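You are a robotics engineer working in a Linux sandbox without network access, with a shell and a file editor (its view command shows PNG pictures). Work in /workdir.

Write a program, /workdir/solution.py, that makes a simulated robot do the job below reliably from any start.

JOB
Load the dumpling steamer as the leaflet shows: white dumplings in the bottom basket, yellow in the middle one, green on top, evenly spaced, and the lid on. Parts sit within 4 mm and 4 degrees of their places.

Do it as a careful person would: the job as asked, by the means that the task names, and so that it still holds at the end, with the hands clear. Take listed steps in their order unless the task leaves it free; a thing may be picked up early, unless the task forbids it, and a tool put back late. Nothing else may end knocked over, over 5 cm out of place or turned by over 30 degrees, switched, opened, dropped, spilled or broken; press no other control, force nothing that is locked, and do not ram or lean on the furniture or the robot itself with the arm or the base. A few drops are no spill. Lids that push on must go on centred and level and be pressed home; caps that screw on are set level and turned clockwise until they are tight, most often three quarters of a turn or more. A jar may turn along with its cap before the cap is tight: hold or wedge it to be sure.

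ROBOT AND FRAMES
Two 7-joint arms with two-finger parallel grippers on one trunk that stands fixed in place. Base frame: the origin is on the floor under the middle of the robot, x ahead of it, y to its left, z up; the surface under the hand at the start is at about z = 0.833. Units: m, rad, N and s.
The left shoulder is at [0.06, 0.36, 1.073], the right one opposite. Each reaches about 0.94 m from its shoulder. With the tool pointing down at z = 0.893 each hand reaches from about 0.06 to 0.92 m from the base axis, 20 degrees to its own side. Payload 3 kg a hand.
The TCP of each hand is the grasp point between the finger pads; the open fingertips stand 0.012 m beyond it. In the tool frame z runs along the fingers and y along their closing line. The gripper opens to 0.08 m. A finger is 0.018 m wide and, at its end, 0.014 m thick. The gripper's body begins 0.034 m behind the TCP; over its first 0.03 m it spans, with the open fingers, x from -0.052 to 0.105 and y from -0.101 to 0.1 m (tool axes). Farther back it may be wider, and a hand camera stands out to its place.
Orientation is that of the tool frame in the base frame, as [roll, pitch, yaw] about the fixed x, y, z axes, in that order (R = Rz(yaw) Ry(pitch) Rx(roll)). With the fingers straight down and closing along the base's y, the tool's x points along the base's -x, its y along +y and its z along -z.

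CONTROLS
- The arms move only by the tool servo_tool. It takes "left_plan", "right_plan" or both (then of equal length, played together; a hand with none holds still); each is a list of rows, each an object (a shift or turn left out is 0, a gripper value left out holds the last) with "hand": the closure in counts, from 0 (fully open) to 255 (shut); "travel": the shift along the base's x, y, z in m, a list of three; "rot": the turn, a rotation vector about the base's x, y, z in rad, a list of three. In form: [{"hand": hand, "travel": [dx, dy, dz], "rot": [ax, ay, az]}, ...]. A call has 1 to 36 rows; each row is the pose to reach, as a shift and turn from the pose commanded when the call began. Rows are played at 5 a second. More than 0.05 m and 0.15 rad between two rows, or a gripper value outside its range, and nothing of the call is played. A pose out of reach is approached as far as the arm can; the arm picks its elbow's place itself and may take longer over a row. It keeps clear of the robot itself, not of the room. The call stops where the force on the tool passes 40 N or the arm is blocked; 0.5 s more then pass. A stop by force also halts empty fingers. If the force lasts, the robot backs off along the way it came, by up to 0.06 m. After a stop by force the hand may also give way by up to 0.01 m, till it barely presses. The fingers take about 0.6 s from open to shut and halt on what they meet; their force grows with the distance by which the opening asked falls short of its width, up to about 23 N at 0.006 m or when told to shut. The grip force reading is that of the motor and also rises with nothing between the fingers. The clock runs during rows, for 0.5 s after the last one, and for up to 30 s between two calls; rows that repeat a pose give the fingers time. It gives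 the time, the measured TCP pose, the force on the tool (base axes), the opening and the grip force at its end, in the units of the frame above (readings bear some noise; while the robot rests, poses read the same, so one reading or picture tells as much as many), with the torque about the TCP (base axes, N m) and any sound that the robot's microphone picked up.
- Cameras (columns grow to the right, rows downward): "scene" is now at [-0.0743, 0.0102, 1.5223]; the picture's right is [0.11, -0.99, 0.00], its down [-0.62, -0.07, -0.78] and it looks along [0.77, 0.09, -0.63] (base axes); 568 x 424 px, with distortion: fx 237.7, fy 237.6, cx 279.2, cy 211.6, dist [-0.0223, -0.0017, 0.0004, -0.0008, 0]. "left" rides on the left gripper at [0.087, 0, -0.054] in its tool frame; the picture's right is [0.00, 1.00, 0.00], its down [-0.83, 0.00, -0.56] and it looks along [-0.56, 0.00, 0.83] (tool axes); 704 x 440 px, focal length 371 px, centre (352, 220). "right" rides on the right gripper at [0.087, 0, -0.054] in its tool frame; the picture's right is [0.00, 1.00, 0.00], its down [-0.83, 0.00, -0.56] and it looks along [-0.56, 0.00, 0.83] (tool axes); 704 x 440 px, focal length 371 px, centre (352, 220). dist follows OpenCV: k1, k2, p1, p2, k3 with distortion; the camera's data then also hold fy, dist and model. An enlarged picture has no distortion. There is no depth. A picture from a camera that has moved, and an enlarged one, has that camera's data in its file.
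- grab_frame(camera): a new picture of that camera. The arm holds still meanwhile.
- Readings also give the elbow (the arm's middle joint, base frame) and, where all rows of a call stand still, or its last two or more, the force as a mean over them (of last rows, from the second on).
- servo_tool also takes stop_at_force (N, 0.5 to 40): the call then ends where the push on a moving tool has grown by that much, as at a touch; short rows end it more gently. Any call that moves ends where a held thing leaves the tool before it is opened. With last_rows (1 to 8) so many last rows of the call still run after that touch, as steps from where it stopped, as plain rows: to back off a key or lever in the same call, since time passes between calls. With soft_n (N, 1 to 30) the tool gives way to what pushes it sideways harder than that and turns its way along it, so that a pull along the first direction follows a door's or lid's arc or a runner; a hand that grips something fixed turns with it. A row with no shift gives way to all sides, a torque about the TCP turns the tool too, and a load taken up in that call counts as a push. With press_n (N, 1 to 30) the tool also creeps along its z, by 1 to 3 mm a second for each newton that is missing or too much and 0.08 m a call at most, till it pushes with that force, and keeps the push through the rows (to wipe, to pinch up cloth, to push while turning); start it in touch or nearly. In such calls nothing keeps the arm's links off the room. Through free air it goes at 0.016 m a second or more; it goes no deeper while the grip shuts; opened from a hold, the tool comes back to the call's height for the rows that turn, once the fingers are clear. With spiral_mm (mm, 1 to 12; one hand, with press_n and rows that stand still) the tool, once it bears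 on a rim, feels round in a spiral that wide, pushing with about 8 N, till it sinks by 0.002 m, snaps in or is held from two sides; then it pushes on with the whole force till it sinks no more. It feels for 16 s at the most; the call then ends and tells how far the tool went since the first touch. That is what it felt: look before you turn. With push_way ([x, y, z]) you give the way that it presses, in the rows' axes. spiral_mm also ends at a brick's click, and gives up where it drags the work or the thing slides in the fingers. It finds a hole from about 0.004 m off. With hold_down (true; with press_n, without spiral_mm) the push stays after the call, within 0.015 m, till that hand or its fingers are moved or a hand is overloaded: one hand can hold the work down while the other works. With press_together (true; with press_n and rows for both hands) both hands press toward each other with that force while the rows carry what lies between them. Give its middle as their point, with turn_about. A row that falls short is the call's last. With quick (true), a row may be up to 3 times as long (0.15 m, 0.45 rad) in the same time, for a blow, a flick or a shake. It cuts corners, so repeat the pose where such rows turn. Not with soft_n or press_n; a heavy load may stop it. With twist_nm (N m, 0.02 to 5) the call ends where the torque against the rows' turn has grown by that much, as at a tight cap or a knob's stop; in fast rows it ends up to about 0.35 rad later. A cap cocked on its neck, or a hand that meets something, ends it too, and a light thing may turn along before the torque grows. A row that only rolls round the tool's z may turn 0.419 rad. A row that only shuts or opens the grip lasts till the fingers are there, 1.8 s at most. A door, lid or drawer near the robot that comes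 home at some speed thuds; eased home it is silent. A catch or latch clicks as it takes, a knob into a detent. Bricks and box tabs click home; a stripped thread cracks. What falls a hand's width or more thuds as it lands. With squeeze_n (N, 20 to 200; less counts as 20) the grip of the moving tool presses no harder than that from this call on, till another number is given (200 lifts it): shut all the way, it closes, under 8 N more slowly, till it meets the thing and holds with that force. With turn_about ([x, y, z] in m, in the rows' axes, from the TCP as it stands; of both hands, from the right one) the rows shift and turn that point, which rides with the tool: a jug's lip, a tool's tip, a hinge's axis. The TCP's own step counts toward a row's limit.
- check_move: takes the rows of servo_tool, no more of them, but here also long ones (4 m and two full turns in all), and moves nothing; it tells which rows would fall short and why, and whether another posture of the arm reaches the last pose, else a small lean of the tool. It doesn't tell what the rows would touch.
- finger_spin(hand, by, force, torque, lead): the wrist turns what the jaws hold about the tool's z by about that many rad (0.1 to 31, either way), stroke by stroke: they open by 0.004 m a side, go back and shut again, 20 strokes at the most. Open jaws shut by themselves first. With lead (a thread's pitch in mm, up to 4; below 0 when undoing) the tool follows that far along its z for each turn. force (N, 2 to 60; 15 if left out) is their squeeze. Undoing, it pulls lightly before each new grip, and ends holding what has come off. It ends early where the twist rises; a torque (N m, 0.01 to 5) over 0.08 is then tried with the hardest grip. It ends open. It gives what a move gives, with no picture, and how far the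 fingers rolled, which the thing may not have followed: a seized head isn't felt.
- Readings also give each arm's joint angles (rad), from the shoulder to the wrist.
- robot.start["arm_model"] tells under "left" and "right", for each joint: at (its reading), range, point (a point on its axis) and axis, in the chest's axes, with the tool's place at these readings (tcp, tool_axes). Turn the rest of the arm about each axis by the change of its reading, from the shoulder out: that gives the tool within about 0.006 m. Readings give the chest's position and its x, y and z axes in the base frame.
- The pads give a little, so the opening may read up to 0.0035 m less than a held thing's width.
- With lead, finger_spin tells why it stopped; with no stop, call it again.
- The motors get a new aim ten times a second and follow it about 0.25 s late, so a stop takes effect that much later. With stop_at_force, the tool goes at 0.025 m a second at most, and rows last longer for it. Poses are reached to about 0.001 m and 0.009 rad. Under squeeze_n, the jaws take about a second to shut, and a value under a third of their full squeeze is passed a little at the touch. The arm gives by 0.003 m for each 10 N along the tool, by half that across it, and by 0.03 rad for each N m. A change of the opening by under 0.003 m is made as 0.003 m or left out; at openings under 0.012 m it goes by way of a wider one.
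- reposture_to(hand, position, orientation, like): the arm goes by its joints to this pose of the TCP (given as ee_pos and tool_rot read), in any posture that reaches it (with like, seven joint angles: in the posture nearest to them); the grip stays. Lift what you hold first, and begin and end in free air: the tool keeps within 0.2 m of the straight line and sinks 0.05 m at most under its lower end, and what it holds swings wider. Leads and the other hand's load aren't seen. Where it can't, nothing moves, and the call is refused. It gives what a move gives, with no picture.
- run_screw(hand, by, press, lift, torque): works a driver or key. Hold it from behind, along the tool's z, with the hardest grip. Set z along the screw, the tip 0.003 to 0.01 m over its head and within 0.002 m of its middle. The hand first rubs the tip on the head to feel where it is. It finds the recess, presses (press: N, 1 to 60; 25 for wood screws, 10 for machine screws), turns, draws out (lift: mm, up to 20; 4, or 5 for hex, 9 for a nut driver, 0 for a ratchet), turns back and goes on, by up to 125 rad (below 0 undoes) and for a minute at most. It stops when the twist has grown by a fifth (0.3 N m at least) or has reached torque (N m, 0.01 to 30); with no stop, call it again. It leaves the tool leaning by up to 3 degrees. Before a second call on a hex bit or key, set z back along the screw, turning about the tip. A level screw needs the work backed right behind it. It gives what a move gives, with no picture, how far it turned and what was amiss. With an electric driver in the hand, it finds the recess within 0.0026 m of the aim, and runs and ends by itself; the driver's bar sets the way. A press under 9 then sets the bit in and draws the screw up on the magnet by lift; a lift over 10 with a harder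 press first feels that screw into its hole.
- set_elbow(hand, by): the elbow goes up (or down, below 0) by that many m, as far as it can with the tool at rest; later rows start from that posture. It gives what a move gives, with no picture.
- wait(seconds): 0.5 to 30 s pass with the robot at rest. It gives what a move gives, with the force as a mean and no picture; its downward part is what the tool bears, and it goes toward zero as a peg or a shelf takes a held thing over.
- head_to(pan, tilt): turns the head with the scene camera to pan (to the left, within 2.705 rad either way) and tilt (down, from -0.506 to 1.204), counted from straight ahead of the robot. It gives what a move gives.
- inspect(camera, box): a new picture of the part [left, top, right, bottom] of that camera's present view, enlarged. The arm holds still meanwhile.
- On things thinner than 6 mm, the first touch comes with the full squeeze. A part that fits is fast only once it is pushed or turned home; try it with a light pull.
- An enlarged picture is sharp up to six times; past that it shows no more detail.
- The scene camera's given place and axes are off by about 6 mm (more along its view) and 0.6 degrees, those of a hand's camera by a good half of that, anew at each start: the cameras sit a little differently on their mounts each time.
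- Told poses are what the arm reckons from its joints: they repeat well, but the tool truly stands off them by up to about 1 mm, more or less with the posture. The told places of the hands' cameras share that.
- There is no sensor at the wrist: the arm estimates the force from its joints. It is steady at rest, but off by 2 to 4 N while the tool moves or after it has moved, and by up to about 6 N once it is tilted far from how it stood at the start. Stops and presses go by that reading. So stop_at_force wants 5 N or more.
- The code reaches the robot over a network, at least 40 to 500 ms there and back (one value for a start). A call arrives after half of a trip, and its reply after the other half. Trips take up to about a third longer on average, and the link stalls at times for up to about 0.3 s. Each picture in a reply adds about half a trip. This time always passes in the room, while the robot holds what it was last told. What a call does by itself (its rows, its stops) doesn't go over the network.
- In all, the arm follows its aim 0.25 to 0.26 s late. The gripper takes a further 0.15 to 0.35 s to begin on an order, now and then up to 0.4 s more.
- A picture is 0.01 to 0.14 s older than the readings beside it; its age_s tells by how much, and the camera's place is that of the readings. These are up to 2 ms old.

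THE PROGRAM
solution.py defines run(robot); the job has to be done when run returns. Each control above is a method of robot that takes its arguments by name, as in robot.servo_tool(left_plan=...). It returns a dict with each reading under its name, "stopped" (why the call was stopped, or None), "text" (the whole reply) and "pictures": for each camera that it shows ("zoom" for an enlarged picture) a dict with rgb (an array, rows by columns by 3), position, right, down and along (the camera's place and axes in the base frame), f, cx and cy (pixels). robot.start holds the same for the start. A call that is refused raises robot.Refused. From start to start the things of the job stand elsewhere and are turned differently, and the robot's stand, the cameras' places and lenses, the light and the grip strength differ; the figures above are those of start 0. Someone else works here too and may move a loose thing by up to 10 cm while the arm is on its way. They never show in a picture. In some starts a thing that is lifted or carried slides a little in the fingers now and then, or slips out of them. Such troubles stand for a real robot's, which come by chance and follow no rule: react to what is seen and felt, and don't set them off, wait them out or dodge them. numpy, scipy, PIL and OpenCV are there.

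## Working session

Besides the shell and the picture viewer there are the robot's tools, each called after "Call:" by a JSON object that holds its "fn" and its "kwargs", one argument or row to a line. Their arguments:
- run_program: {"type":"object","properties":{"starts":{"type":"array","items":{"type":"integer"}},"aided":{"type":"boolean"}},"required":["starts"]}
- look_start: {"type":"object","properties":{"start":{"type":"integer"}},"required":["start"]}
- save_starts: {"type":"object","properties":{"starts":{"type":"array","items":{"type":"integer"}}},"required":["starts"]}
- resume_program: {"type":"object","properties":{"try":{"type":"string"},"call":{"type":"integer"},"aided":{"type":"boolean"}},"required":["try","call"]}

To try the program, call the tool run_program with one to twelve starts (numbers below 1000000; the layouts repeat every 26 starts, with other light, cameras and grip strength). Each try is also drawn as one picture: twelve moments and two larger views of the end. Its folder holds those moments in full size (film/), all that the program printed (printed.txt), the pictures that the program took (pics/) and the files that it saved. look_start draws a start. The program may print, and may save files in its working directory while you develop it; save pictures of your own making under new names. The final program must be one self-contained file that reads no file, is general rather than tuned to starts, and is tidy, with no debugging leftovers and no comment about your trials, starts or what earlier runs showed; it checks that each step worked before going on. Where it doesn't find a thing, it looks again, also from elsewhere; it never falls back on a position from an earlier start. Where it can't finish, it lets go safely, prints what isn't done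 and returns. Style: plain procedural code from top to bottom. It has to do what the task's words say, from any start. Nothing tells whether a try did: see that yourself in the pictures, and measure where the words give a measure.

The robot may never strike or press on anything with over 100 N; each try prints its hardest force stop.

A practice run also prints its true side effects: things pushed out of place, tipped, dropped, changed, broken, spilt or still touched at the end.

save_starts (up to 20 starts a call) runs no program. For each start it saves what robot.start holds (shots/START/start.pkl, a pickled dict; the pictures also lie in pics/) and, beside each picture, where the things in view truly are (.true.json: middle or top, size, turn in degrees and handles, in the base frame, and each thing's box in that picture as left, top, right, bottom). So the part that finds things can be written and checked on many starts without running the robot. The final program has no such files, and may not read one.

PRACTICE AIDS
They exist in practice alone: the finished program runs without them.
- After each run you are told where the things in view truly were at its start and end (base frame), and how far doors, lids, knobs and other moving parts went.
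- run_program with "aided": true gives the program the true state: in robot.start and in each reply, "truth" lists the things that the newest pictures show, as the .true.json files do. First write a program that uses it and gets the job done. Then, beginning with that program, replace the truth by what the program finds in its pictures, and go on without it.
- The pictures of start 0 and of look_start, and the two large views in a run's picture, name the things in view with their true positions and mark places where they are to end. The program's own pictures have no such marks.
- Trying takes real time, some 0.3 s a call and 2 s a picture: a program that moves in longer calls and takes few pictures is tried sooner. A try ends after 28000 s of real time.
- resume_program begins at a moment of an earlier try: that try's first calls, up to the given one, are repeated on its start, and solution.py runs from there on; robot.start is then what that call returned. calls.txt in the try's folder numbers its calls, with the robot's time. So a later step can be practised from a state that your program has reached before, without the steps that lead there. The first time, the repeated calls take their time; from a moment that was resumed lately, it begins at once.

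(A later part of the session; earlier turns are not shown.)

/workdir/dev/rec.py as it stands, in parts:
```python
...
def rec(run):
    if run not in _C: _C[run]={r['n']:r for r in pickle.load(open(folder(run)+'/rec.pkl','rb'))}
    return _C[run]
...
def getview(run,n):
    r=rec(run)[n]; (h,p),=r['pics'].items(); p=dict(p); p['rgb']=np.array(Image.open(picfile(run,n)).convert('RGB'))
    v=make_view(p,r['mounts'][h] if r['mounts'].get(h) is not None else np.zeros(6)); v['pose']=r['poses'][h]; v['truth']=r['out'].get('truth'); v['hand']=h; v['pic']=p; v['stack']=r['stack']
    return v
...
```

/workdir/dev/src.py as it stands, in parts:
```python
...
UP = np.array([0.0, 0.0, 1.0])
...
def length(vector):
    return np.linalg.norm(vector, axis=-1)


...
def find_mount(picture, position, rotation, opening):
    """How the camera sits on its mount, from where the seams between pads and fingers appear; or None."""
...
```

```bash
cd /workdir && grep -v "\. servo\|\. grab\|\. wait\|park\|survey\|> look\|< look_at\|plan_\|< carry\|      = [a-z]" runs/016_start0/log.txt | cut -c1-230 | sed 's/  */ /g'; echo; grep -c STOP runs/016_start0/log.txt; grep "SHORT\|< move\|< travel" runs/016_start0/log.txt | cut -c1-200
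```

```text
 0 0.0 > calibrate left
 1 0.0 < calibrate True cpu 0.3
 1 0.0 > calibrate right
 2 0.0 < calibrate True cpu 0.2
 2 0.0 > find_pot 
 10 11.9 < find_handles 0.0000 cpu 0.0
 13 14.7 < find_handles 0.0000 cpu 0.1
 13 14.7 < find_pot True cpu 2.2
 13 14.7 = ['<pot [0.7571 0.066 0.903 ] lean 0.0 sup 0.82> [err [-2.9 1. 0. ] yaw 0.0 tilt 0]'] 0.0 {'left': array([0.0024, 0.0002, 0.0015, 0. , 0. , 0.0008]), 'right': array([0.0007, 0.0001, 0.0007, 0. , 0. 
 18 25.4 > stack_part basket
 24 39.8 < look_closely <basket [0.6635 0.2301 0.8881] lean 0.0 sup 1.00 grain 89.9> [err [-1.5 0.1 -0.9] yaw -90.0 tilt 0] cpu 0.6
 27 46.2 = <pot [0.757 0.0668 0.903 ] lean 0.0 sup 0.82> [err [-3. 1.8 0. ] yaw 0.0 tilt 0] 
 27 46.2 > carry_part PLAN left <basket [0.6635 0.2301 0.8881] lean 0.0 sup 1.00 grain 89.9> [err [-1.5 0.1 -0.9] yaw -90.0 tilt 0] pick -60/0 put 30/0
 31 56.2 < sight_ring [ 0.003 -0.0009 -0. ] cpu 0.1
 34 61.7 < sight_ring [-0.0005 -0.0007 -0. ] cpu 0.1
 36 66.5 < lower -0.0000 cpu 0.0
 42 76.1 < held_part ([ 0.0004 -0.0672 -0.0169], [ 0.0099 0.005 -0.9999]) cpu 0.2
 44 80.0 < lower 0.0031 cpu 0.0
 49 90.4 = <basket [0.758 0.0662 0.9511] lean 0.4 sup 0.99 grain -0.5> [err [-3. 1.2 -0.9] yaw -1.0 tilt 0] 
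 49 90.4 < seated True cpu 0.0
 49 90.4 < stack_part True cpu 3.4
 49 90.4 TRUTH [('bamboo ba', [0.761, 0.065, 0.924], -1.0, 0), ('steamer p', [0.76, 0.065, 0.868], 0.0, 0)]
 49 90.4 > fill_basket white
 57 115.1 < look_closely <white [ 0.6625 -0.1206 0.8493] lean 0.0 sup 1.00 crown 0.61> [err [-3.5 1.4 -0.7] yaw -50.0 tilt 0] cpu 0.4
 57 115.1 > carry_dumpling PLAN left <white [ 0.6625 -0.1206 0.8493] lean 0.0 sup 1.00 crown 0.61> [err [-3.5 1.4 -0.7] yaw -50.0 tilt 0] pick -40/8 put -30/8 depth 0.0105 merit -0.0034 target [0.787 0.0495 0.916 ] final Tr
 61 122.3 < sight_dumpling [ 0.0005 -0.0001 0.0025] cpu 0.1
 63 126.6 < lower 0.0003 cpu 0.0
 66 130.6 < grip_gently True cpu 0.0
 70 138.1 < sight_basket [ 0.0015 -0.0016 -0. ] cpu 0.1
 72 142.8 < lower 0.0010 cpu 0.0
 77 151.7 = <basket [0.7582 0.066 0.952 ] lean 0.4 sup 0.99 grain -0.5> [err [-2.8 1. 0. ] yaw -1.0 tilt 0] 
 77 151.7 = <white [0.7893 0.0478 0.9143] lean 0.0 sup 0.98 crown 0.63> [err [-1.7 0.8 -1.7] yaw -40.0 tilt 0] off 2.6
 77 151.7 > carry_dumpling PLAN left <white [0.7893 0.0478 0.9143] lean 0.0 sup 0.98 crown 0.63> [err [-1.7 0.8 -1.7] yaw -40.0 tilt 0] pick -30/8 put -30/8 depth 0.0105 merit -0.0071 target [0.7872 0.0493 0.916 ] final True
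 81 158.6 < sight_basket [ 0.0014 -0.0012 -0. ] cpu 0.1
 83 163.5 < lower -0.0006 cpu 0.0
 86 167.8 < grip_gently True cpu 0.0
 90 171.9 < sight_basket [ 0.0015 -0.0012 -0. ] cpu 0.1
 92 176.8 < lower 0.0000 cpu 0.0
 97 185.4 = <basket [0.7581 0.0662 0.952 ] lean 0.4 sup 0.99 grain -0.5> [err [-2.9 1.2 0. ] yaw -1.0 tilt 0] 
 97 185.4 = <white [0.7869 0.0478 0.9145] lean 0.0 sup 0.92 crown 0.64> [err [-2.1 0.8 -1.5] yaw -40.0 tilt 0] off 1.7
100 190.2 < look_closely <white [0.6221 0.0117 0.8404] lean 0.0 sup 0.97 crown 0.67> [err [-2.9 0.7 -1.6] yaw 100.0 tilt 0] cpu 0.4
100 190.2 > carry_dumpling PLAN left <white [0.6221 0.0117 0.8404] lean 0.0 sup 0.97 crown 0.67> [err [-2.9 0.7 -1.6] yaw 100.0 tilt 0] pick -115/-8 put -90/-8 depth 0.0105 merit -0.0045 target [0.7576 0.1005 0.916 ] final Tr
104 195.3 < sight_dumpling [-0.0001 0. 0.0005] cpu 0.1
106 199.7 < lower 0.0004 cpu 0.0
109 203.9 < grip_gently True cpu 0.0
114 210.9 < sight_basket [-0.0001 -0.0012 -0. ] cpu 0.1
116 215.9 < lower -0.0003 cpu 0.0
121 222.7 = <basket [0.758 0.0663 0.952 ] lean 0.4 sup 0.99 grain -0.5> [err [-3. 1.3 0. ] yaw -1.0 tilt 0] 
121 222.7 = <white [0.7545 0.1018 0.9155] lean 0.0 sup 0.95 crown 0.64> [err [-2.5 1.8 -0.5] yaw 124.0 tilt 0] off 3.2
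121 222.7 = <white [0.7869 0.0479 0.9142] lean 0.0 sup 0.92 crown 0.62> [err [-2.1 0.9 -1.8] yaw -40.0 tilt 0] off 1.7
121 222.7 > carry_dumpling PLAN left <white [0.7545 0.1018 0.9155] lean 0.0 sup 0.95 crown 0.64> [err [-2.5 1.8 -0.5] yaw 124.0 tilt 0] pick -85/-11 put -85/-11 depth 0.0105 merit -0.0077 target [0.7575 0.1006 0.916 ] final T
125 228.0 < sight_basket [ 0.0003 -0.0014 -0. ] cpu 0.1
127 232.7 < lower 0.0001 cpu 0.0
130 237.1 < grip_gently True cpu 0.0
134 241.1 < sight_basket [ 0.0005 -0.0011 -0. ] cpu 0.1
136 245.8 < lower 0.0009 cpu 0.0
141 252.4 = <basket [0.7579 0.0662 0.952 ] lean 0.4 sup 0.99 grain -0.5> [err [-3.1 1.2 0. ] yaw -1.0 tilt 0] 
141 252.4 = <white [0.7557 0.1019 0.9154] lean 0.0 sup 0.97 crown 0.61> [err [-2.3 0.9 -0.6] yaw 122.0 tilt 0] off 2.2
141 252.4 = <white [0.7868 0.0478 0.9142] lean 0.0 sup 0.92 crown 0.67> [err [-2.2 0.8 -1.8] yaw -40.0 tilt 0] off 1.7
146 265.7 < look_closely <white [ 0.7319 -0.1884 0.8501] lean 0.0 sup 1.00 crown 0.64> [err [-0.1 -0.4 0.1] yaw -10.0 tilt 0] cpu 0.4
146 265.7 > carry_dumpling PLAN right <white [ 0.7319 -0.1884 0.8501] lean 0.0 sup 1.00 crown 0.64> [err [-0.1 -0.4 0.1] yaw -10.0 tilt 0] pick 30/0 put 30/0 depth 0.0060 merit -0.0065 target [0.7279 0.0495 0.916 ] final Tru
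150 270.8 < sight_dumpling [ 0.0001 -0.0001 -0.0005] cpu 0.1
152 275.1 < lower -0.0004 cpu 0.0
155 279.4 < grip_gently True cpu 0.0
159 286.4 < sight_basket [ 0.003 -0.0021 0. ] cpu 0.1
161 291.3 < lower -0.0000 cpu 0.0
166 300.7 = <basket [0.7595 0.0631 0.952 ] lean 0.4 sup 0.99 grain -0.5> [err [-1.5 -1.9 0. ] yaw -1.0 tilt 0] 
166 300.7 = <white [0.7296 0.0464 0.9161] lean 0.0 sup 1.00 crown 0.45> [err [-1.4 -1.6 0.1] yaw -10.0 tilt 0] off 0.1
166 300.7 = <white [0.7572 0.0985 0.9152] lean 0.0 sup 0.93 crown 0.63> [err [-0.8 -2.5 -0.8] yaw 122.0 tilt 0] off 2.2
166 300.7 = <white [0.7882 0.0442 0.9146] lean 0.0 sup 0.97 crown 0.63> [err [-0.8 -2.8 -1.4] yaw -40.0 tilt 0] off 2.2
166 300.7 < fill_basket True cpu 9.3
166 300.7 TRUTH [('bamboo ba', [0.761, 0.065, 0.924], -1.0, 0), ('white dum', [0.758, 0.101, 0.921], 122.0, 0), ('white dum', [0.789, 0.047, 0.921], -40.0, 0), ('white dum', [0.731, 0.048, 0.921], -10.0, 0), ('steamer p', [
166 300.7 > stack_part basket
173 319.4 < look_closely <basket [0.8373 0.2311 0.8881] lean 0.0 sup 1.00 grain -55.2> [err [-2.7 1.1 -0.9] yaw -55.0 tilt 0] cpu 0.4
177 330.4 = <basket [0.7594 0.0659 0.952 ] lean 0.4 sup 0.99 grain -0.5> [err [-1.6 0.9 0. ] yaw -1.0 tilt 0] 
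177 330.4 = <white [0.7298 0.0492 0.9151] lean 0.0 sup 1.00 crown 0.57> [err [-1.2 1.2 -0.9] yaw -10.0 tilt 0] off 0.4
177 330.4 = <white [0.7572 0.1015 0.9143] lean 0.0 sup 0.97 crown 0.51> [err [-0.8 0.5 -1.7] yaw 122.0 tilt 0] off 2.1
177 330.4 = <white [0.7882 0.0473 0.9145] lean 0.0 sup 0.92 crown 0.55> [err [-0.8 0.3 -1.5] yaw -40.0 tilt 0] off 1.9
177 330.4 > carry_part PLAN left <basket [0.8373 0.2311 0.8881] lean 0.0 sup 1.00 grain -55.2> [err [-2.7 1.1 -0.9] yaw -55.0 tilt 0] pick -75/0 put -20/0
181 339.8 < sight_ring [ 0.0007 -0.001 -0. ] cpu 0.1
184 344.4 < sight_ring [ 0.0006 -0.002 0. ] cpu 0.1
186 348.9 < lower 0.0005 cpu 0.0
192 358.3 < held_part ([-0.0004 0.069 -0.0133], [-0. 0. -1.]) cpu 0.2
194 361.9 < lower 0.0006 cpu 0.0
199 370.7 = <basket [0.7573 0.0671 1.0003] lean 0.2 sup 1.00 grain 1.0> [err [-0.7 1.1 -0.7] yaw 1.0 tilt 0] 
199 370.7 < seated True cpu 0.0
199 370.7 < stack_part True cpu 3.2
199 370.7 TRUTH [('bamboo ba', [0.76, 0.065, 0.924], -1.0, 0), ('white dum', [0.758, 0.101, 0.921], 122.0, 0), ('white dum', [0.789, 0.047, 0.921], -40.0, 0), ('white dum', [0.73, 0.048, 0.921], -10.0, 0), ('bamboo ba', [0.
199 370.7 > fill_basket yellow
207 392.3 < look_closely <yellow [ 0.5968 -0.1211 0.8494] lean 0.0 sup 1.00 crown 0.69> [err [-3.2 0.9 -0.6] yaw -90.0 tilt 0] cpu 0.4
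207 392.3 > carry_dumpling PLAN left <yellow [ 0.5968 -0.1211 0.8494] lean 0.0 sup 1.00 crown 0.69> [err [-3.2 0.9 -0.6] yaw -90.0 tilt 0] pick -40/-8 put -90/-8 depth 0.0105 merit -0.0040 target [0.7579 0.1008 0.965 ] final
211 398.8 < sight_dumpling [0.0003 0.0001 0.002 ] cpu 0.1
213 403.2 < lower -0.0003 cpu 0.0
216 407.2 < grip_gently True cpu 0.0
220 415.0 < sight_basket [-0.0017 -0.0015 -0. ] cpu 0.1
222 419.7 < lower 0.0012 cpu 0.0
228 431.6 = <basket [0.7575 0.0674 1.001 ] lean 0.2 sup 1.00 grain 1.0> [err [-0.5 1.4 0. ] yaw 1.0 tilt 0] 
228 431.6 = <yellow [0.7549 0.099 0.9634] lean 0.0 sup 1.00 crown 0.55> [err [-1.1 2. -1.6] yaw -139.0 tilt 0] off 3.8
228 431.6 > carry_dumpling PLAN left <yellow [0.7549 0.099 0.9634] lean 0.0 sup 1.00 crown 0.55> [err [-1.1 2. -1.6] yaw -139.0 tilt 0] pick -85/-8 put -90/-8 depth 0.0105 merit -0.0057 target [0.758 0.1011 0.965 ] final T
233 441.6 < sight_basket [-0.0015 -0.0017 -0. ] cpu 0.1
235 446.6 < lower -0.0002 cpu 0.0
238 450.6 < grip_gently True cpu 0.0
243 455.2 < sight_basket [-0.0018 -0.0018 -0. ] cpu 0.1
245 460.1 < lower -0.0006 cpu 0.0
251 471.5 = <basket [0.7575 0.0674 1.001 ] lean 0.2 sup 1.00 grain 1.0> [err [-0.5 1.4 0. ] yaw 1.0 tilt 0] 
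251 471.5 = <yellow [0.755 0.1007 0.9631] lean 0.0 sup 0.98 crown 0.58> [err [-1. 1.7 -1.9] yaw -144.0 tilt 0] off 3.0
251 471.5 > carry_dumpling PLAN left <yellow [0.755 0.1007 0.9631] lean 0.0 sup 0.98 crown 0.58> [err [-1. 1.7 -1.9] yaw -144.0 tilt 0] pick -85/-8 put -90/-8 depth 0.0105 merit -0.0063 target [0.758 0.1011 0.965 ] final T
256 481.8 < sight_basket [-0.0019 -0.002 -0. ] cpu 0.1
258 486.7 < lower -0.0002 cpu 0.0
261 490.7 < grip_gently True cpu 0.0
266 495.4 < sight_basket [-0.0017 -0.0017 -0. ] cpu 0.1
268 500.4 < lower 0.0001 cpu 0.0
274 511.7 = <basket [0.7577 0.0675 1.001 ] lean 0.2 sup 1.00 grain 1.0> [err [-0.3 1.5 0. ] yaw 1.0 tilt 0] 
274 511.7 = <yellow [0.7549 0.1017 0.9633] lean 0.0 sup 0.98 crown 0.59> [err [-1.1 1.7 -1.7] yaw -150.0 tilt 0] off 3.4
274 511.7 > carry_dumpling PLAN left <yellow [0.7549 0.1017 0.9633] lean 0.0 sup 0.98 crown 0.59> [err [-1.1 1.7 -1.7] yaw -150.0 tilt 0] pick -85/-8 put -90/-8 depth 0.0105 merit -0.0066 target [0.7582 0.1012 0.965 ] final T
279 522.0 < sight_basket [-0.0017 -0.0021 -0. ] cpu 0.1
281 526.9 < lower -0.0003 cpu 0.0
284 531.2 < grip_gently True cpu 0.0
289 535.9 < sight_basket [-0.0017 -0.0021 -0. ] cpu 0.1
291 540.8 < lower -0.0003 cpu 0.0
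297 552.5 = <basket [0.7576 0.0674 1.001 ] lean 0.2 sup 1.00 grain 1.0> [err [-0.4 1.4 0. ] yaw 1.0 tilt 0] 
297 552.5 = <yellow [0.7554 0.1022 0.9633] lean 0.0 sup 0.97 crown 0.56> [err [-0.6 1.2 -1.7] yaw -155.0 tilt 0] off 2.9
304 567.4 < look_closely None cpu 0.4
308 578.9 = <basket [0.7574 0.0673 1.001 ] lean 0.2 sup 1.00 grain 1.0> [err [-0.6 1.3 0. ] yaw 1.0 tilt 0] 
308 578.9 = <yellow [0.7553 0.1022 0.9633] lean 0.0 sup 0.97 crown 0.54> [err [-0.7 1.2 -1.7] yaw -155.0 tilt 0] off 2.9
316 599.4 < look_closely <yellow [ 0.6438 -0.1056 0.8491] lean 0.0 sup 1.00 crown 0.73> [err [-3.2 0.4 -0.9] yaw -47.0 tilt 0] cpu 0.3
316 599.4 > carry_dumpling PLAN left <yellow [ 0.6438 -0.1056 0.8491] lean 0.0 sup 1.00 crown 0.73> [err [-3.2 0.4 -0.9] yaw -47.0 tilt 0] pick -60/-8 put 30/-8 depth 0.0105 merit -0.0040 target [0.7285 0.05 0.965 ] final 
320 605.5 < sight_dumpling [ 0.0003 -0. 0.0017] cpu 0.1
322 609.8 < lower -0.0004 cpu 0.0
325 613.9 < grip_gently True cpu 0.0
329 621.8 < sight_basket [ 0.0009 -0.0005 -0. ] cpu 0.1
331 626.5 < lower 0.0011 cpu 0.0
336 634.0 = <basket [0.7577 0.0671 1.001 ] lean 0.2 sup 1.00 grain 1.0> [err [-0.3 1.1 0. ] yaw 1.0 tilt 0] 
336 634.0 = <yellow [0.7308 0.0517 0.964 ] lean 0.0 sup 0.97 crown 0.57> [err [-1.2 0.7 -1. ] yaw 43.0 tilt 0] off 2.8
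336 634.0 = <yellow [0.7555 0.1019 0.9635] lean 0.0 sup 0.97 crown 0.55> [err [-0.5 0.9 -1.5] yaw -155.0 tilt 0] off 2.9
340 645.5 < look_closely <yellow [ 0.7287 -0.0541 0.8483] lean 0.0 sup 1.00 crown 0.64> [err [-3.3 1.9 -1.7] yaw -10.0 tilt 0] cpu 0.4
340 645.5 > carry_dumpling PLAN left <yellow [ 0.7287 -0.0541 0.8483] lean 0.0 sup 1.00 crown 0.64> [err [-3.3 1.9 -1.7] yaw -10.0 tilt 0] pick 45/8 put -30/8 depth 0.0105 merit -0.0042 target [0.7876 0.0498 0.965 ] final Tr
346 658.6 < sight_dumpling [-0. -0.0001 0.0011] cpu 0.1
348 663.1 < lower -0.0004 cpu 0.0
351 667.2 < grip_gently True cpu 0.0
356 675.5 < sight_basket [-0.0007 -0.0016 -0. ] cpu 0.1
358 680.5 < lower 0.0000 cpu 0.0
363 689.4 = <basket [0.7572 0.0673 1.001 ] lean 0.2 sup 1.00 grain 1.0> [err [-0.8 1.3 0. ] yaw 1.0 tilt 0] 
363 689.4 = <yellow [0.7306 0.0518 0.9636] lean 0.0 sup 0.98 crown 0.59> [err [-1.4 0.8 -1.4] yaw 43.0 tilt 0] off 2.8
363 689.4 = <yellow [0.7552 0.1022 0.9631] lean 0.0 sup 0.95 crown 0.54> [err [-0.8 1.2 -1.9] yaw -155.0 tilt 0] off 2.8
363 689.4 = <yellow [0.7874 0.0489 0.9622] lean 0.0 sup 0.92 crown 0.59> [err [-0.6 0.9 -2.8] yaw -85.0 tilt 0] off 1.1
363 689.4 < fill_basket True cpu 11.8
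363 689.4 TRUTH [('bamboo ba', [0.76, 0.065, 0.924], -1.0, 0), ('white dum', [0.758, 0.101, 0.921], 122.0, 0), ('white dum', [0.789, 0.047, 0.921], -40.0, 0), ('white dum', [0.73, 0.048, 0.921], -10.0, 0), ('bamboo ba', [0.
363 689.4 > stack_part basket
369 700.7 < look_closely <basket [0.7412 0.3849 0.888 ] lean 0.0 sup 1.00 grain -22.3> [err [-1.8 -0.1 -1. ] yaw -22.0 tilt 0] cpu 0.3
372 708.1 = <basket [0.7558 0.0671 1.001 ] lean 0.2 sup 1.00 grain 1.0> [err [-2.2 1.1 0. ] yaw 1.0 tilt 0] 
372 708.1 = <yellow [0.7542 0.1023 0.9642] lean 0.0 sup 0.88 crown 0.45> [err [-1.8 1.3 -0.8] yaw -155.0 tilt 0] off 2.6
372 708.1 = <yellow [0.7295 0.0522 0.9624] lean 0.0 sup 0.93 crown 0.53> [err [-2.5 1.2 -2.6] yaw 43.0 tilt 0] off 3.6
372 708.1 = <yellow [0.7865 0.0496 0.9621] lean 0.0 sup 0.87 crown 0.54> [err [-1.5 1.6 -2.9] yaw -85.0 tilt 0] off 0.8
372 708.1 > carry_part PLAN left <basket [0.7412 0.3849 0.888 ] lean 0.0 sup 1.00 grain -22.3> [err [-1.8 -0.1 -1. ] yaw -22.0 tilt 0] pick -40/0 put -18/0
376 716.7 < sight_ring [ 0.0023 -0.0019 -0. ] cpu 0.1
379 721.0 < sight_ring [ 0. -0.001 -0. ] cpu 0.1
381 725.8 < lower 0.0001 cpu 0.0
387 736.7 < held_part ([ 0.0004 -0.069 -0.0136], [-0. 0. -1.]) cpu 0.2
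389 740.3 < lower 0.0011 cpu 0.0
394 749.2 = <basket [0.7583 0.0663 1.0493] lean 0.2 sup 0.98 grain -0.5> [err [-0.7 1.3 -0.7] yaw -1.0 tilt 0] 
394 749.2 < seated False cpu 0.0
394 749.2 > carry_part PLAN left <basket [0.7583 0.0663 1.0493] lean 0.2 sup 0.98 grain -0.5> [err [-0.7 1.3 -0.7] yaw -1.0 tilt 0] pick -30/0 put -29/0
398 756.8 < sight_ring [ 0.0001 -0.0017 -0. ] cpu 0.2
400 761.7 < lower -0.0007 cpu 0.0
406 767.7 < held_part ([ 0.0007 0.069 -0.0143], [-0. 0. -1.]) cpu 0.2
408 771.3 < lower 0.0007 cpu 0.0
413 780.5 = <basket [0.7564 0.0659 1.049 ] lean 0.5 sup 0.98 grain -0.0> [err [-0.6 1.9 -1. ] yaw 0.0 tilt 0] 
413 780.5 < seated True cpu 0.0
413 780.5 < stack_part True cpu 3.9
413 780.5 TRUTH [('bamboo ba', [0.76, 0.065, 0.924], -1.0, 0), ('white dum', [0.758, 0.101, 0.921], 122.0, 0), ('white dum', [0.789, 0.047, 0.921], -40.0, 0), ('white dum', [0.73, 0.048, 0.921], -10.0, 0), ('bamboo ba', [0.
413 780.5 > fill_basket green
419 800.3 < travel False cpu 0.0
420 800.3 < look_closely <green [ 0.5994 -0.1858 0.8425] lean 0.0 sup 0.95 crown 0.31> [err [-0.6 2.2 -7.5] yaw -90.0 tilt 0] cpu 0.5
420 800.3 > carry_dumpling PLAN left <green [ 0.5994 -0.1858 0.8425] lean 0.0 sup 0.95 crown 0.31> [err [-0.6 2.2 -7.5] yaw -90.0 tilt 0] pick 20/-8 put 30/-8 depth 0.0105 merit -0.0069 target [0.7271 0.0492 1.014 ] final Tr
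422 804.1 < travel False cpu 0.0
425 807.4 = <basket [0.754 0.0653 1.05 ] lean 0.5 sup 0.98 grain -0.0> [err [-3. 1.3 0. ] yaw 0.0 tilt 0] 
431 828.7 < travel False cpu 0.0
432 828.7 < look_closely <green [ 0.5991 -0.1858 0.8428] lean 0.0 sup 0.97 crown 0.31> [err [-0.9 2.2 -7.2] yaw -90.0 tilt 0] cpu 0.5
432 828.7 > carry_dumpling PLAN left <green [ 0.5991 -0.1858 0.8428] lean 0.0 sup 0.97 crown 0.31> [err [-0.9 2.2 -7.2] yaw -90.0 tilt 0] pick -110/-8 put 30/-8 depth 0.0105 merit -0.0066 target [0.7248 0.0486 1.014 ] final 
436 835.0 < sight_dumpling [ 0.0001 -0.0001 -0.0016] cpu 0.1
438 839.7 < lower 0.0025 cpu 0.0
441 843.8 < grip_gently True cpu 0.0
445 854.0 < sight_basket [ 0.0029 -0.0003 -0. ] cpu 0.1
447 858.9 < lower -0.0009 cpu 0.0
452 866.3 = <basket [0.7561 0.0659 1.05 ] lean 0.5 sup 0.98 grain -0.0> [err [-0.9 1.9 0. ] yaw 0.0 tilt 0] 
452 866.3 = <green [0.7238 0.0499 1.0131] lean 0.0 sup 0.92 crown 0.57> [err [-1.2 1.9 -0.9] yaw 48.0 tilt 0] off 3.2
452 866.3 > carry_dumpling PLAN left <green [0.7238 0.0499 1.0131] lean 0.0 sup 0.92 crown 0.57> [err [-1.2 1.9 -0.9] yaw 48.0 tilt 0] pick 25/-8 put 30/-8 depth 0.0105 merit -0.0079 target [0.7269 0.0492 1.014 ] final True
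456 872.1 < sight_basket [ 0.0009 -0.001 -0. ] cpu 0.1
458 876.8 < lower -0.0000 cpu 0.0
461 880.8 < grip_gently True cpu 0.0
466 885.6 < sight_basket [ 0.001 -0.0007 -0. ] cpu 0.1
468 890.3 < lower 0.0001 cpu 0.0
473 900.9 = <basket [0.7542 0.0656 1.05 ] lean 0.5 sup 0.98 grain -0.0> [err [-2.8 1.6 0. ] yaw 0.0 tilt 0] 
473 900.9 = <green [0.7261 0.0505 1.0125] lean 0.0 sup 0.88 crown 0.58> [err [-2.9 1.5 -1.5] yaw 53.0 tilt 0] off 2.0
476 905.9 < look_closely <green [ 0.6629 -0.0551 0.8488] lean 0.0 sup 1.00 crown 0.64> [err [-3.1 0.9 -1.2] yaw -50.0 tilt 0] cpu 0.3
476 905.9 > carry_dumpling PLAN left <green [ 0.6629 -0.0551 0.8488] lean 0.0 sup 1.00 crown 0.64> [err [-3.1 0.9 -1.2] yaw -50.0 tilt 0] pick -80/-8 put -90/-8 depth 0.0105 merit -0.0043 target [0.7544 0.0999 1.014 ] final 
481 912.9 < sight_dumpling [0.0002 0. 0.0016] cpu 0.1
483 917.2 < lower 0.0007 cpu 0.0
486 920.9 < grip_gently True cpu 0.0
491 928.8 < sight_basket [ 0.0003 -0.0018 -0. ] cpu 0.1
493 933.9 < lower 0.0010 cpu 0.0
499 945.8 = <basket [0.756 0.0658 1.05 ] lean 0.5 sup 0.98 grain -0.0> [err [-1. 1.8 0. ] yaw 0.0 tilt 0] 
499 945.8 = <green [0.7276 0.0504 1.0134] lean 0.0 sup 0.93 crown 0.65> [err [-1.4 1.4 -0.6] yaw 53.0 tilt 0] off 1.5
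499 945.8 = <green [0.7539 0.0981 1.0129] lean 0.0 sup 0.87 crown 0.62> [err [-1.1 1.1 -1.1] yaw -61.0 tilt 0] off 3.1
499 945.8 > carry_dumpling PLAN left <green [0.7539 0.0981 1.0129] lean 0.0 sup 0.87 crown 0.62> [err [-1.1 1.1 -1.1] yaw -61.0 tilt 0] pick -85/-8 put -90/-8 depth 0.0105 merit -0.0060 target [0.7562 0.1001 1.014 ] final Tru
504 956.0 < sight_basket [-0.0013 -0.0021 -0. ] cpu 0.1
506 960.8 < lower -0.0002 cpu 0.0
509 965.0 < grip_gently True cpu 0.0
513 969.0 < sight_basket [-0.0016 -0.002 -0. ] cpu 0.1
515 973.9 < lower -0.0001 cpu 0.0
520 980.9 = <basket [0.7542 0.0655 1.05 ] lean 0.5 sup 0.98 grain -0.0> [err [-2.8 1.5 0. ] yaw 0.0 tilt 0] 
520 980.9 = <green [0.7523 0.1007 1.014 ] lean 0.0 sup 0.93 crown 0.55> [err [-2.7 0.7 0. ] yaw -66.0 tilt 0] off 2.3
520 980.9 = <green [0.7262 0.0505 1.0127] lean 0.0 sup 0.87 crown 0.55> [err [-2.8 1.5 -1.3] yaw 53.0 tilt 0] off 2.1
523 986.0 < look_closely <green [ 0.7289 -0.1201 0.8486] lean 0.0 sup 1.00 crown 0.64> [err [-3.1 0.9 -1.4] yaw -10.0 tilt 0] cpu 0.4
523 986.0 > carry_dumpling PLAN left <green [ 0.7289 -0.1201 0.8486] lean 0.0 sup 1.00 crown 0.64> [err [-3.1 0.9 -1.4] yaw -10.0 tilt 0] pick -50/11 put -25/11 depth 0.0105 merit -0.0057 target [0.7838 0.0488 1.014 ] final 
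528 995.8 < sight_dumpling [-0.0001 -0.0005 0.0027] cpu 0.1
530 1000.1 < lower -0.0003 cpu 0.0
533 1004.3 < grip_gently True cpu 0.0
537 1011.5 < sight_basket [ 0.0018 -0.0015 -0. ] cpu 0.1
539 1016.4 < lower 0.0009 cpu 0.0
544 1025.9 = <basket [0.7561 0.0658 1.05 ] lean 0.5 sup 0.98 grain -0.0> [err [-0.9 1.8 0. ] yaw 0.0 tilt 0] 
544 1025.9 = <green [0.7867 0.0477 1.0124] lean 0.0 sup 0.82 crown 0.65> [err [-1.3 1.7 -1.6] yaw 15.0 tilt 0] off 1.6
544 1025.9 = <green [0.7539 0.1009 1.0127] lean 0.0 sup 0.85 crown 0.63> [err [-1.1 0.9 -1.3] yaw -66.0 tilt 0] off 2.6
544 1025.9 = <green [0.7278 0.0506 1.0134] lean 0.0 sup 0.95 crown 0.61> [err [-1.2 1.6 -0.6] yaw 53.0 tilt 0] off 1.7
544 1025.9 < fill_basket True cpu 10.9
544 1025.9 TRUTH [('bamboo ba', [0.76, 0.065, 0.924], -1.0, 0), ('white dum', [0.758, 0.101, 0.921], 122.0, 0), ('white dum', [0.789, 0.047, 0.921], -40.0, 0), ('white dum', [0.73, 0.048, 0.921], -10.0, 0), ('bamboo ba', [0.
544 1025.9 > stack_part lid
552 1045.1 < look_closely <lid [ 0.91 -0.1784 0.8576] lean 0.0 sup 1.00 grain -24.8> [err [-2. -2.4 -1.4] yaw 155.0 tilt 0] cpu 0.3
555 1050.0 = <basket [0.7556 0.0618 1.05 ] lean 0.5 sup 0.98 grain -0.0> [err [-1.4 -2.2 0. ] yaw 0.0 tilt 0] 
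555 1050.0 = <green [0.7271 0.0466 1.0134] lean 0.0 sup 0.92 crown 0.45> [err [-1.9 -2.4 -0.6] yaw 53.0 tilt 0] off 1.6
555 1050.0 = <green [0.7861 0.0438 1.013 ] lean 0.0 sup 0.75 crown 0.56> [err [-1.9 -2.2 -1. ] yaw 15.0 tilt 0] off 1.6
555 1050.0 = <green [0.7535 0.0971 1.0133] lean 0.0 sup 0.80 crown 0.47> [err [-1.5 -2.9 -0.7] yaw -66.0 tilt 0] off 2.5
555 1050.0 > carry_part PLAN right <lid [ 0.91 -0.1784 0.8576] lean 0.0 sup 1.00 grain -24.8> [err [-2. -2.4 -1.4] yaw 155.0 tilt 0] pick 175/-30 put -160/-30
559 1055.4 < sight_ring [ 0.0007 -0.0006 -0. ] cpu 0.1
562 1060.5 < sight_ring [0.0008 0.0003 0. ] cpu 0.1
564 1065.4 < lower -0.0003 cpu 0.0
570 1076.4 < held_part ([-0.006 0. 0.0165], [ 0.5 0. -0.866]) cpu 0.2
572 1080.0 < lower 0.0007 cpu 0.0
577 1087.0 = <lid [0.756 0.0607 1.0675] lean 0.3 sup 1.00 grain -0.0> [err [-1. -2.3 -1.5] yaw -180.0 tilt 0] 
577 1087.0 < seated True cpu 0.0
577 1087.0 < stack_part True cpu 2.6
577 1087.0 TRUTH [('bamboo ba', [0.76, 0.065, 0.924], -1.0, 0), ('white dum', [0.758, 0.101, 0.921], 122.0, 0), ('white dum', [0.789, 0.047, 0.921], -40.0, 0), ('white dum', [0.73, 0.048, 0.921], -10.0, 0), ('bamboo ba', [0.

18
419  800.3         . servo left 23 [ 0.5275 -0.1833  1.1704] -135/-33 open 29.8 ff 0.0 F [0.2 0.7 0.1]  SHORT 
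419  800.3     < travel False cpu 0.0
422  804.1         . servo left 25 [ 0.5275 -0.1822  1.1703] -134/-33 open 46.0 ff 0.0 F [ 0.8  0.7 -1.8]  SHORT 
422  804.1     < travel False cpu 0.0
431  828.7         . servo left 23 [ 0.5277 -0.1823  1.1711] -135/-33 open 46.0 ff 0.1 F [ 1.   1.2 -0.4]  SHORT 
431  828.7     < travel False cpu 0.0
```

View /workdir/runs/016_start0/film.png

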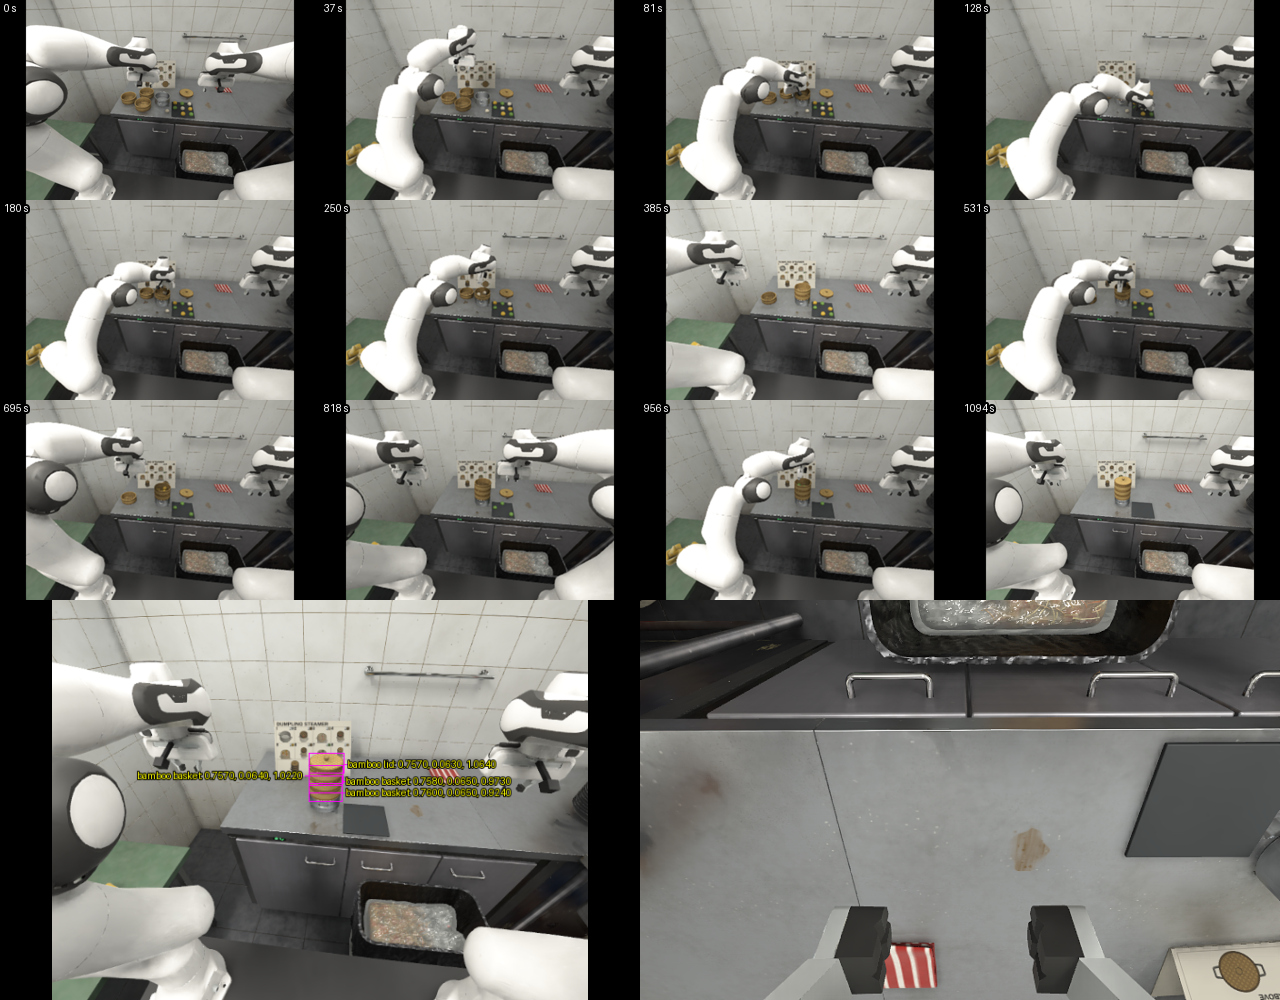

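```bash
cd /workdir && export OMP_NUM_THREADS=1 OPENBLAS_NUM_THREADS=1 && cat > dev/t20.py <<'E'
from rec import *
run=sys.argv[1]; R=rec(run); np.set_printoptions(precision=1)
def desc(R): return '%4.0f/%3.0f' % (np.degrees(np.arctan2(-R[0, 1], R[1, 1])), np.degrees(np.arcsin(-R[2, 0])))
op={'left':0.08,'right':0.08}
for n,r in R.items():
    if r['name'] in('servo_tool','wait'): op={h:r['out'][h+'_opening'] for h in op}
    if r['pics'] and r['stack'] and r['stack'][-1] in('sight_basket','sight_dumpling','sight_ring'):
        v=getview(run,n); here,facing=v['pose']; h=v['hand']
        told=facing.T@(v['pic']['position']-here)*1e3
        T=sorted([t for t in v['truth'] if ('dumpling' in t['name'] and 'board' not in t['name'])],key=lambda t:length(np.array(t['centre'])-here))
        held=''
        if T and length(np.array(T[0]['centre'])-here)<0.03: held='held '+str(facing.T@(np.array(T[0]['centre'])-0.005*UP-here)*1e3)+' tilt %s'%T[0]['tilt']
        m=find_mount(v['pic'],here,facing,op[h]) if not held else None
        print(n,h,r['stack'][-1][6:],np.round(here,2).tolist(),desc(facing),'told cam',told,'mount',None if m is None else m[[0,1,2,5]]*1e3,held)
E
python dev/t20.py 016
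```

```text
31 left ring [0.72, 0.13, 0.96]   30/ -0 told cam [ 87.1   1.9 -53.5] mount [ 2.  -0.8 -2.3  4. ] 
34 left ring [0.72, 0.27, 0.94]  -60/ -0 told cam [ 88.9  -0.9 -53.7] mount [ 4.8  0.5 -1.1  4. ] 
61 left dumpling [0.66, -0.12, 0.91]  -40/  8 told cam [ 88.5  -0.1 -53.8] mount [ 4.   0.2 -0.3  4.8] 
70 left basket [0.78, 0.05, 1.0]  -30/  8 told cam [ 88.7   0.6 -53.4] mount None held [-2.5  1.  12.6] tilt 0
81 left basket [0.79, 0.05, 1.0]  -30/  8 told cam [ 88.5   0.  -54. ] mount [ 4.1  0.1 -0.5 12. ] 
90 left basket [0.79, 0.05, 1.0]  -30/  8 told cam [ 88.6   0.1 -54.2] mount None held [ 0.2 -0.   8.4] tilt 0
104 left dumpling [0.62, 0.01, 0.9] -115/ -8 told cam [ 87.3  -2.3 -53.5] mount [ 6.1 -0.7 -1.   5.6] 
114 left basket [0.76, 0.1, 1.0]  -90/ -8 told cam [ 88.3  -1.9 -53.2] mount None held [ 1.2  0.  10.3] tilt 0
125 left basket [0.75, 0.1, 1.0]  -85/-11 told cam [ 88.2  -1.6 -53.2] mount [ 5.6  0.  -1.3  4. ] 
134 left basket [0.76, 0.1, 1.0]  -85/-11 told cam [ 88.2  -1.5 -52.9] mount None held [ 0.8 -0.2 10.9] tilt 0
150 right dumpling [0.73, -0.19, 0.91]   30/ -0 told cam [ 87.3  -0.1 -52.2] mount [ 0.7  0.6 -1.1  7.2] 
159 right basket [0.73, 0.05, 1.0]   30/  0 told cam [ 87.4  -0.8 -53. ] mount None held [-0.4  0.2  5.2] tilt 0
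181 left ring [0.74, 0.0, 1.01]  -20/ -0 told cam [ 88.9   0.8 -53.5] mount [ 3.3  0.5 -1.7  8. ] 
184 left ring [0.77, 0.21, 0.94]  -75/  0 told cam [ 88.6  -0.9 -53.6] mount [ 4.8  0.2 -2.   2.4] 
211 left dumpling [0.6, -0.12, 0.91]  -40/ -8 told cam [ 88.5  -0.2 -54. ] mount [3.6 0.  0.3 0.8] 
220 left basket [0.76, 0.1, 1.05]  -90/ -8 told cam [ 88.1  -1.7 -52.9] mount None held [-1.7  0.7 11.5] tilt 0
233 left basket [0.75, 0.1, 1.05]  -85/ -8 told cam [ 88.2  -1.4 -53.3] mount [ 5.5  0.  -1.2  8. ] 
243 left basket [0.76, 0.1, 1.05]  -90/ -8 told cam [ 88.1  -1.8 -53.4] mount None held [0.5 0.5 8.6] tilt 0
256 left basket [0.75, 0.1, 1.05]  -85/ -8 told cam [ 87.8  -1.7 -53.3] mount [ 5.7 -0.1 -1.4  8. ] 
266 left basket [0.76, 0.1, 1.05]  -90/ -8 told cam [ 88.2  -1.8 -53.2] mount None held [ 0.7 -0.1  8.7] tilt 0
279 left basket [0.76, 0.1, 1.05]  -85/ -8 told cam [ 87.8  -1.4 -53.1] mount [ 5.2 -0.3 -1.6  1.6] 
289 left basket [0.76, 0.1, 1.05]  -90/ -8 told cam [ 87.8  -1.6 -52.8] mount None held [1.5 0.5 9.7] tilt 0
320 left dumpling [0.64, -0.11, 0.91]  -60/ -8 told cam [ 88.7  -0.9 -52.5] mount [ 4.8  1.2 -1.1  4.8] 
329 left basket [0.73, 0.05, 1.05]   30/ -8 told cam [ 87.4   2.3 -53.4] mount None held [-3.1 -0.3 10.9] tilt 0
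346 left dumpling [0.73, -0.05, 0.91]   45/  8 told cam [ 86.4   2.5 -52.7] mount [ 1.7 -0.7 -2.4 12. ] 
356 left basket [0.79, 0.05, 1.05]  -30/  8 told cam [ 88.7   0.5 -53.5] mount None held [-1.4  0.4 10.6] tilt 0
376 left ring [0.78, 0.13, 1.06]  -18/  0 told cam [ 88.8   0.8 -53.5] mount [ 3.3  0.5 -1.7  7.2] 
379 left ring [0.79, 0.44, 0.94]  -40/ -0 told cam [ 88.5  -0.2 -53.1] mount [ 4.5  0.6 -2.3 12. ] 
398 left ring [0.72, 0.01, 1.11]  -30/ -0 told cam [ 88.2   0.4 -52.9] mount [ 3.7  0.5 -2.5  8.8] 
436 left dumpling [0.6, -0.19, 0.9] -110/ -8 told cam [ 87.4  -2.  -52.7] mount [ 6.  -0.3 -1.7  8. ] 
445 left basket [0.73, 0.05, 1.1]   30/ -8 told cam [ 87.5   2.1 -53.5] mount None held [-1.4  0.1  4.4] tilt 0
456 left basket [0.72, 0.05, 1.1]   25/ -8 told cam [ 87.7   1.6 -52.5] mount [ 2.6  0.3 -2.  12. ] 
466 left basket [0.73, 0.05, 1.1]   30/ -8 told cam [ 87.3   2.2 -53.4] mount None held [-0.6  0.6  9.4] tilt 0
481 left dumpling [0.66, -0.06, 0.91]  -80/ -8 told cam [ 88.1  -1.4 -53. ] mount [ 5.2  0.2 -0.8  1.6] 
491 left basket [0.75, 0.1, 1.1]  -90/ -8 told cam [ 88.   -1.6 -53.5] mount None held [-0.7  0.2 11.5] tilt 0
504 left basket [0.75, 0.1, 1.1]  -85/ -8 told cam [ 87.9  -1.4 -52.9] mount [ 5.5  0.1 -1.6  7.2] 
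513 left basket [0.76, 0.1, 1.1]  -90/ -8 told cam [ 88.   -1.7 -53.2] mount None held [1.4 0.5 9.8] tilt 1
528 left dumpling [0.73, -0.12, 0.91]  -50/ 11 told cam [ 88.8  -0.3 -53. ] mount [ 4.1  0.9 -0.8  1.6] 
537 left basket [0.78, 0.05, 1.1]  -25/ 11 told cam [ 88.8   0.5 -54. ] mount None held [-1.9  0.1 11.9] tilt 0
559 right ring [0.75, 0.06, 1.14] -161/-30 told cam [ 85.5   0.8 -52.4] mount [-0.5 -1.4 -2.4  4.8] 
562 right ring [0.91, -0.18, 0.95]  175/-30 told cam [ 85.9   0.6 -53.7] mount [-0.1 -1.4 -1.3  5.6] 
```

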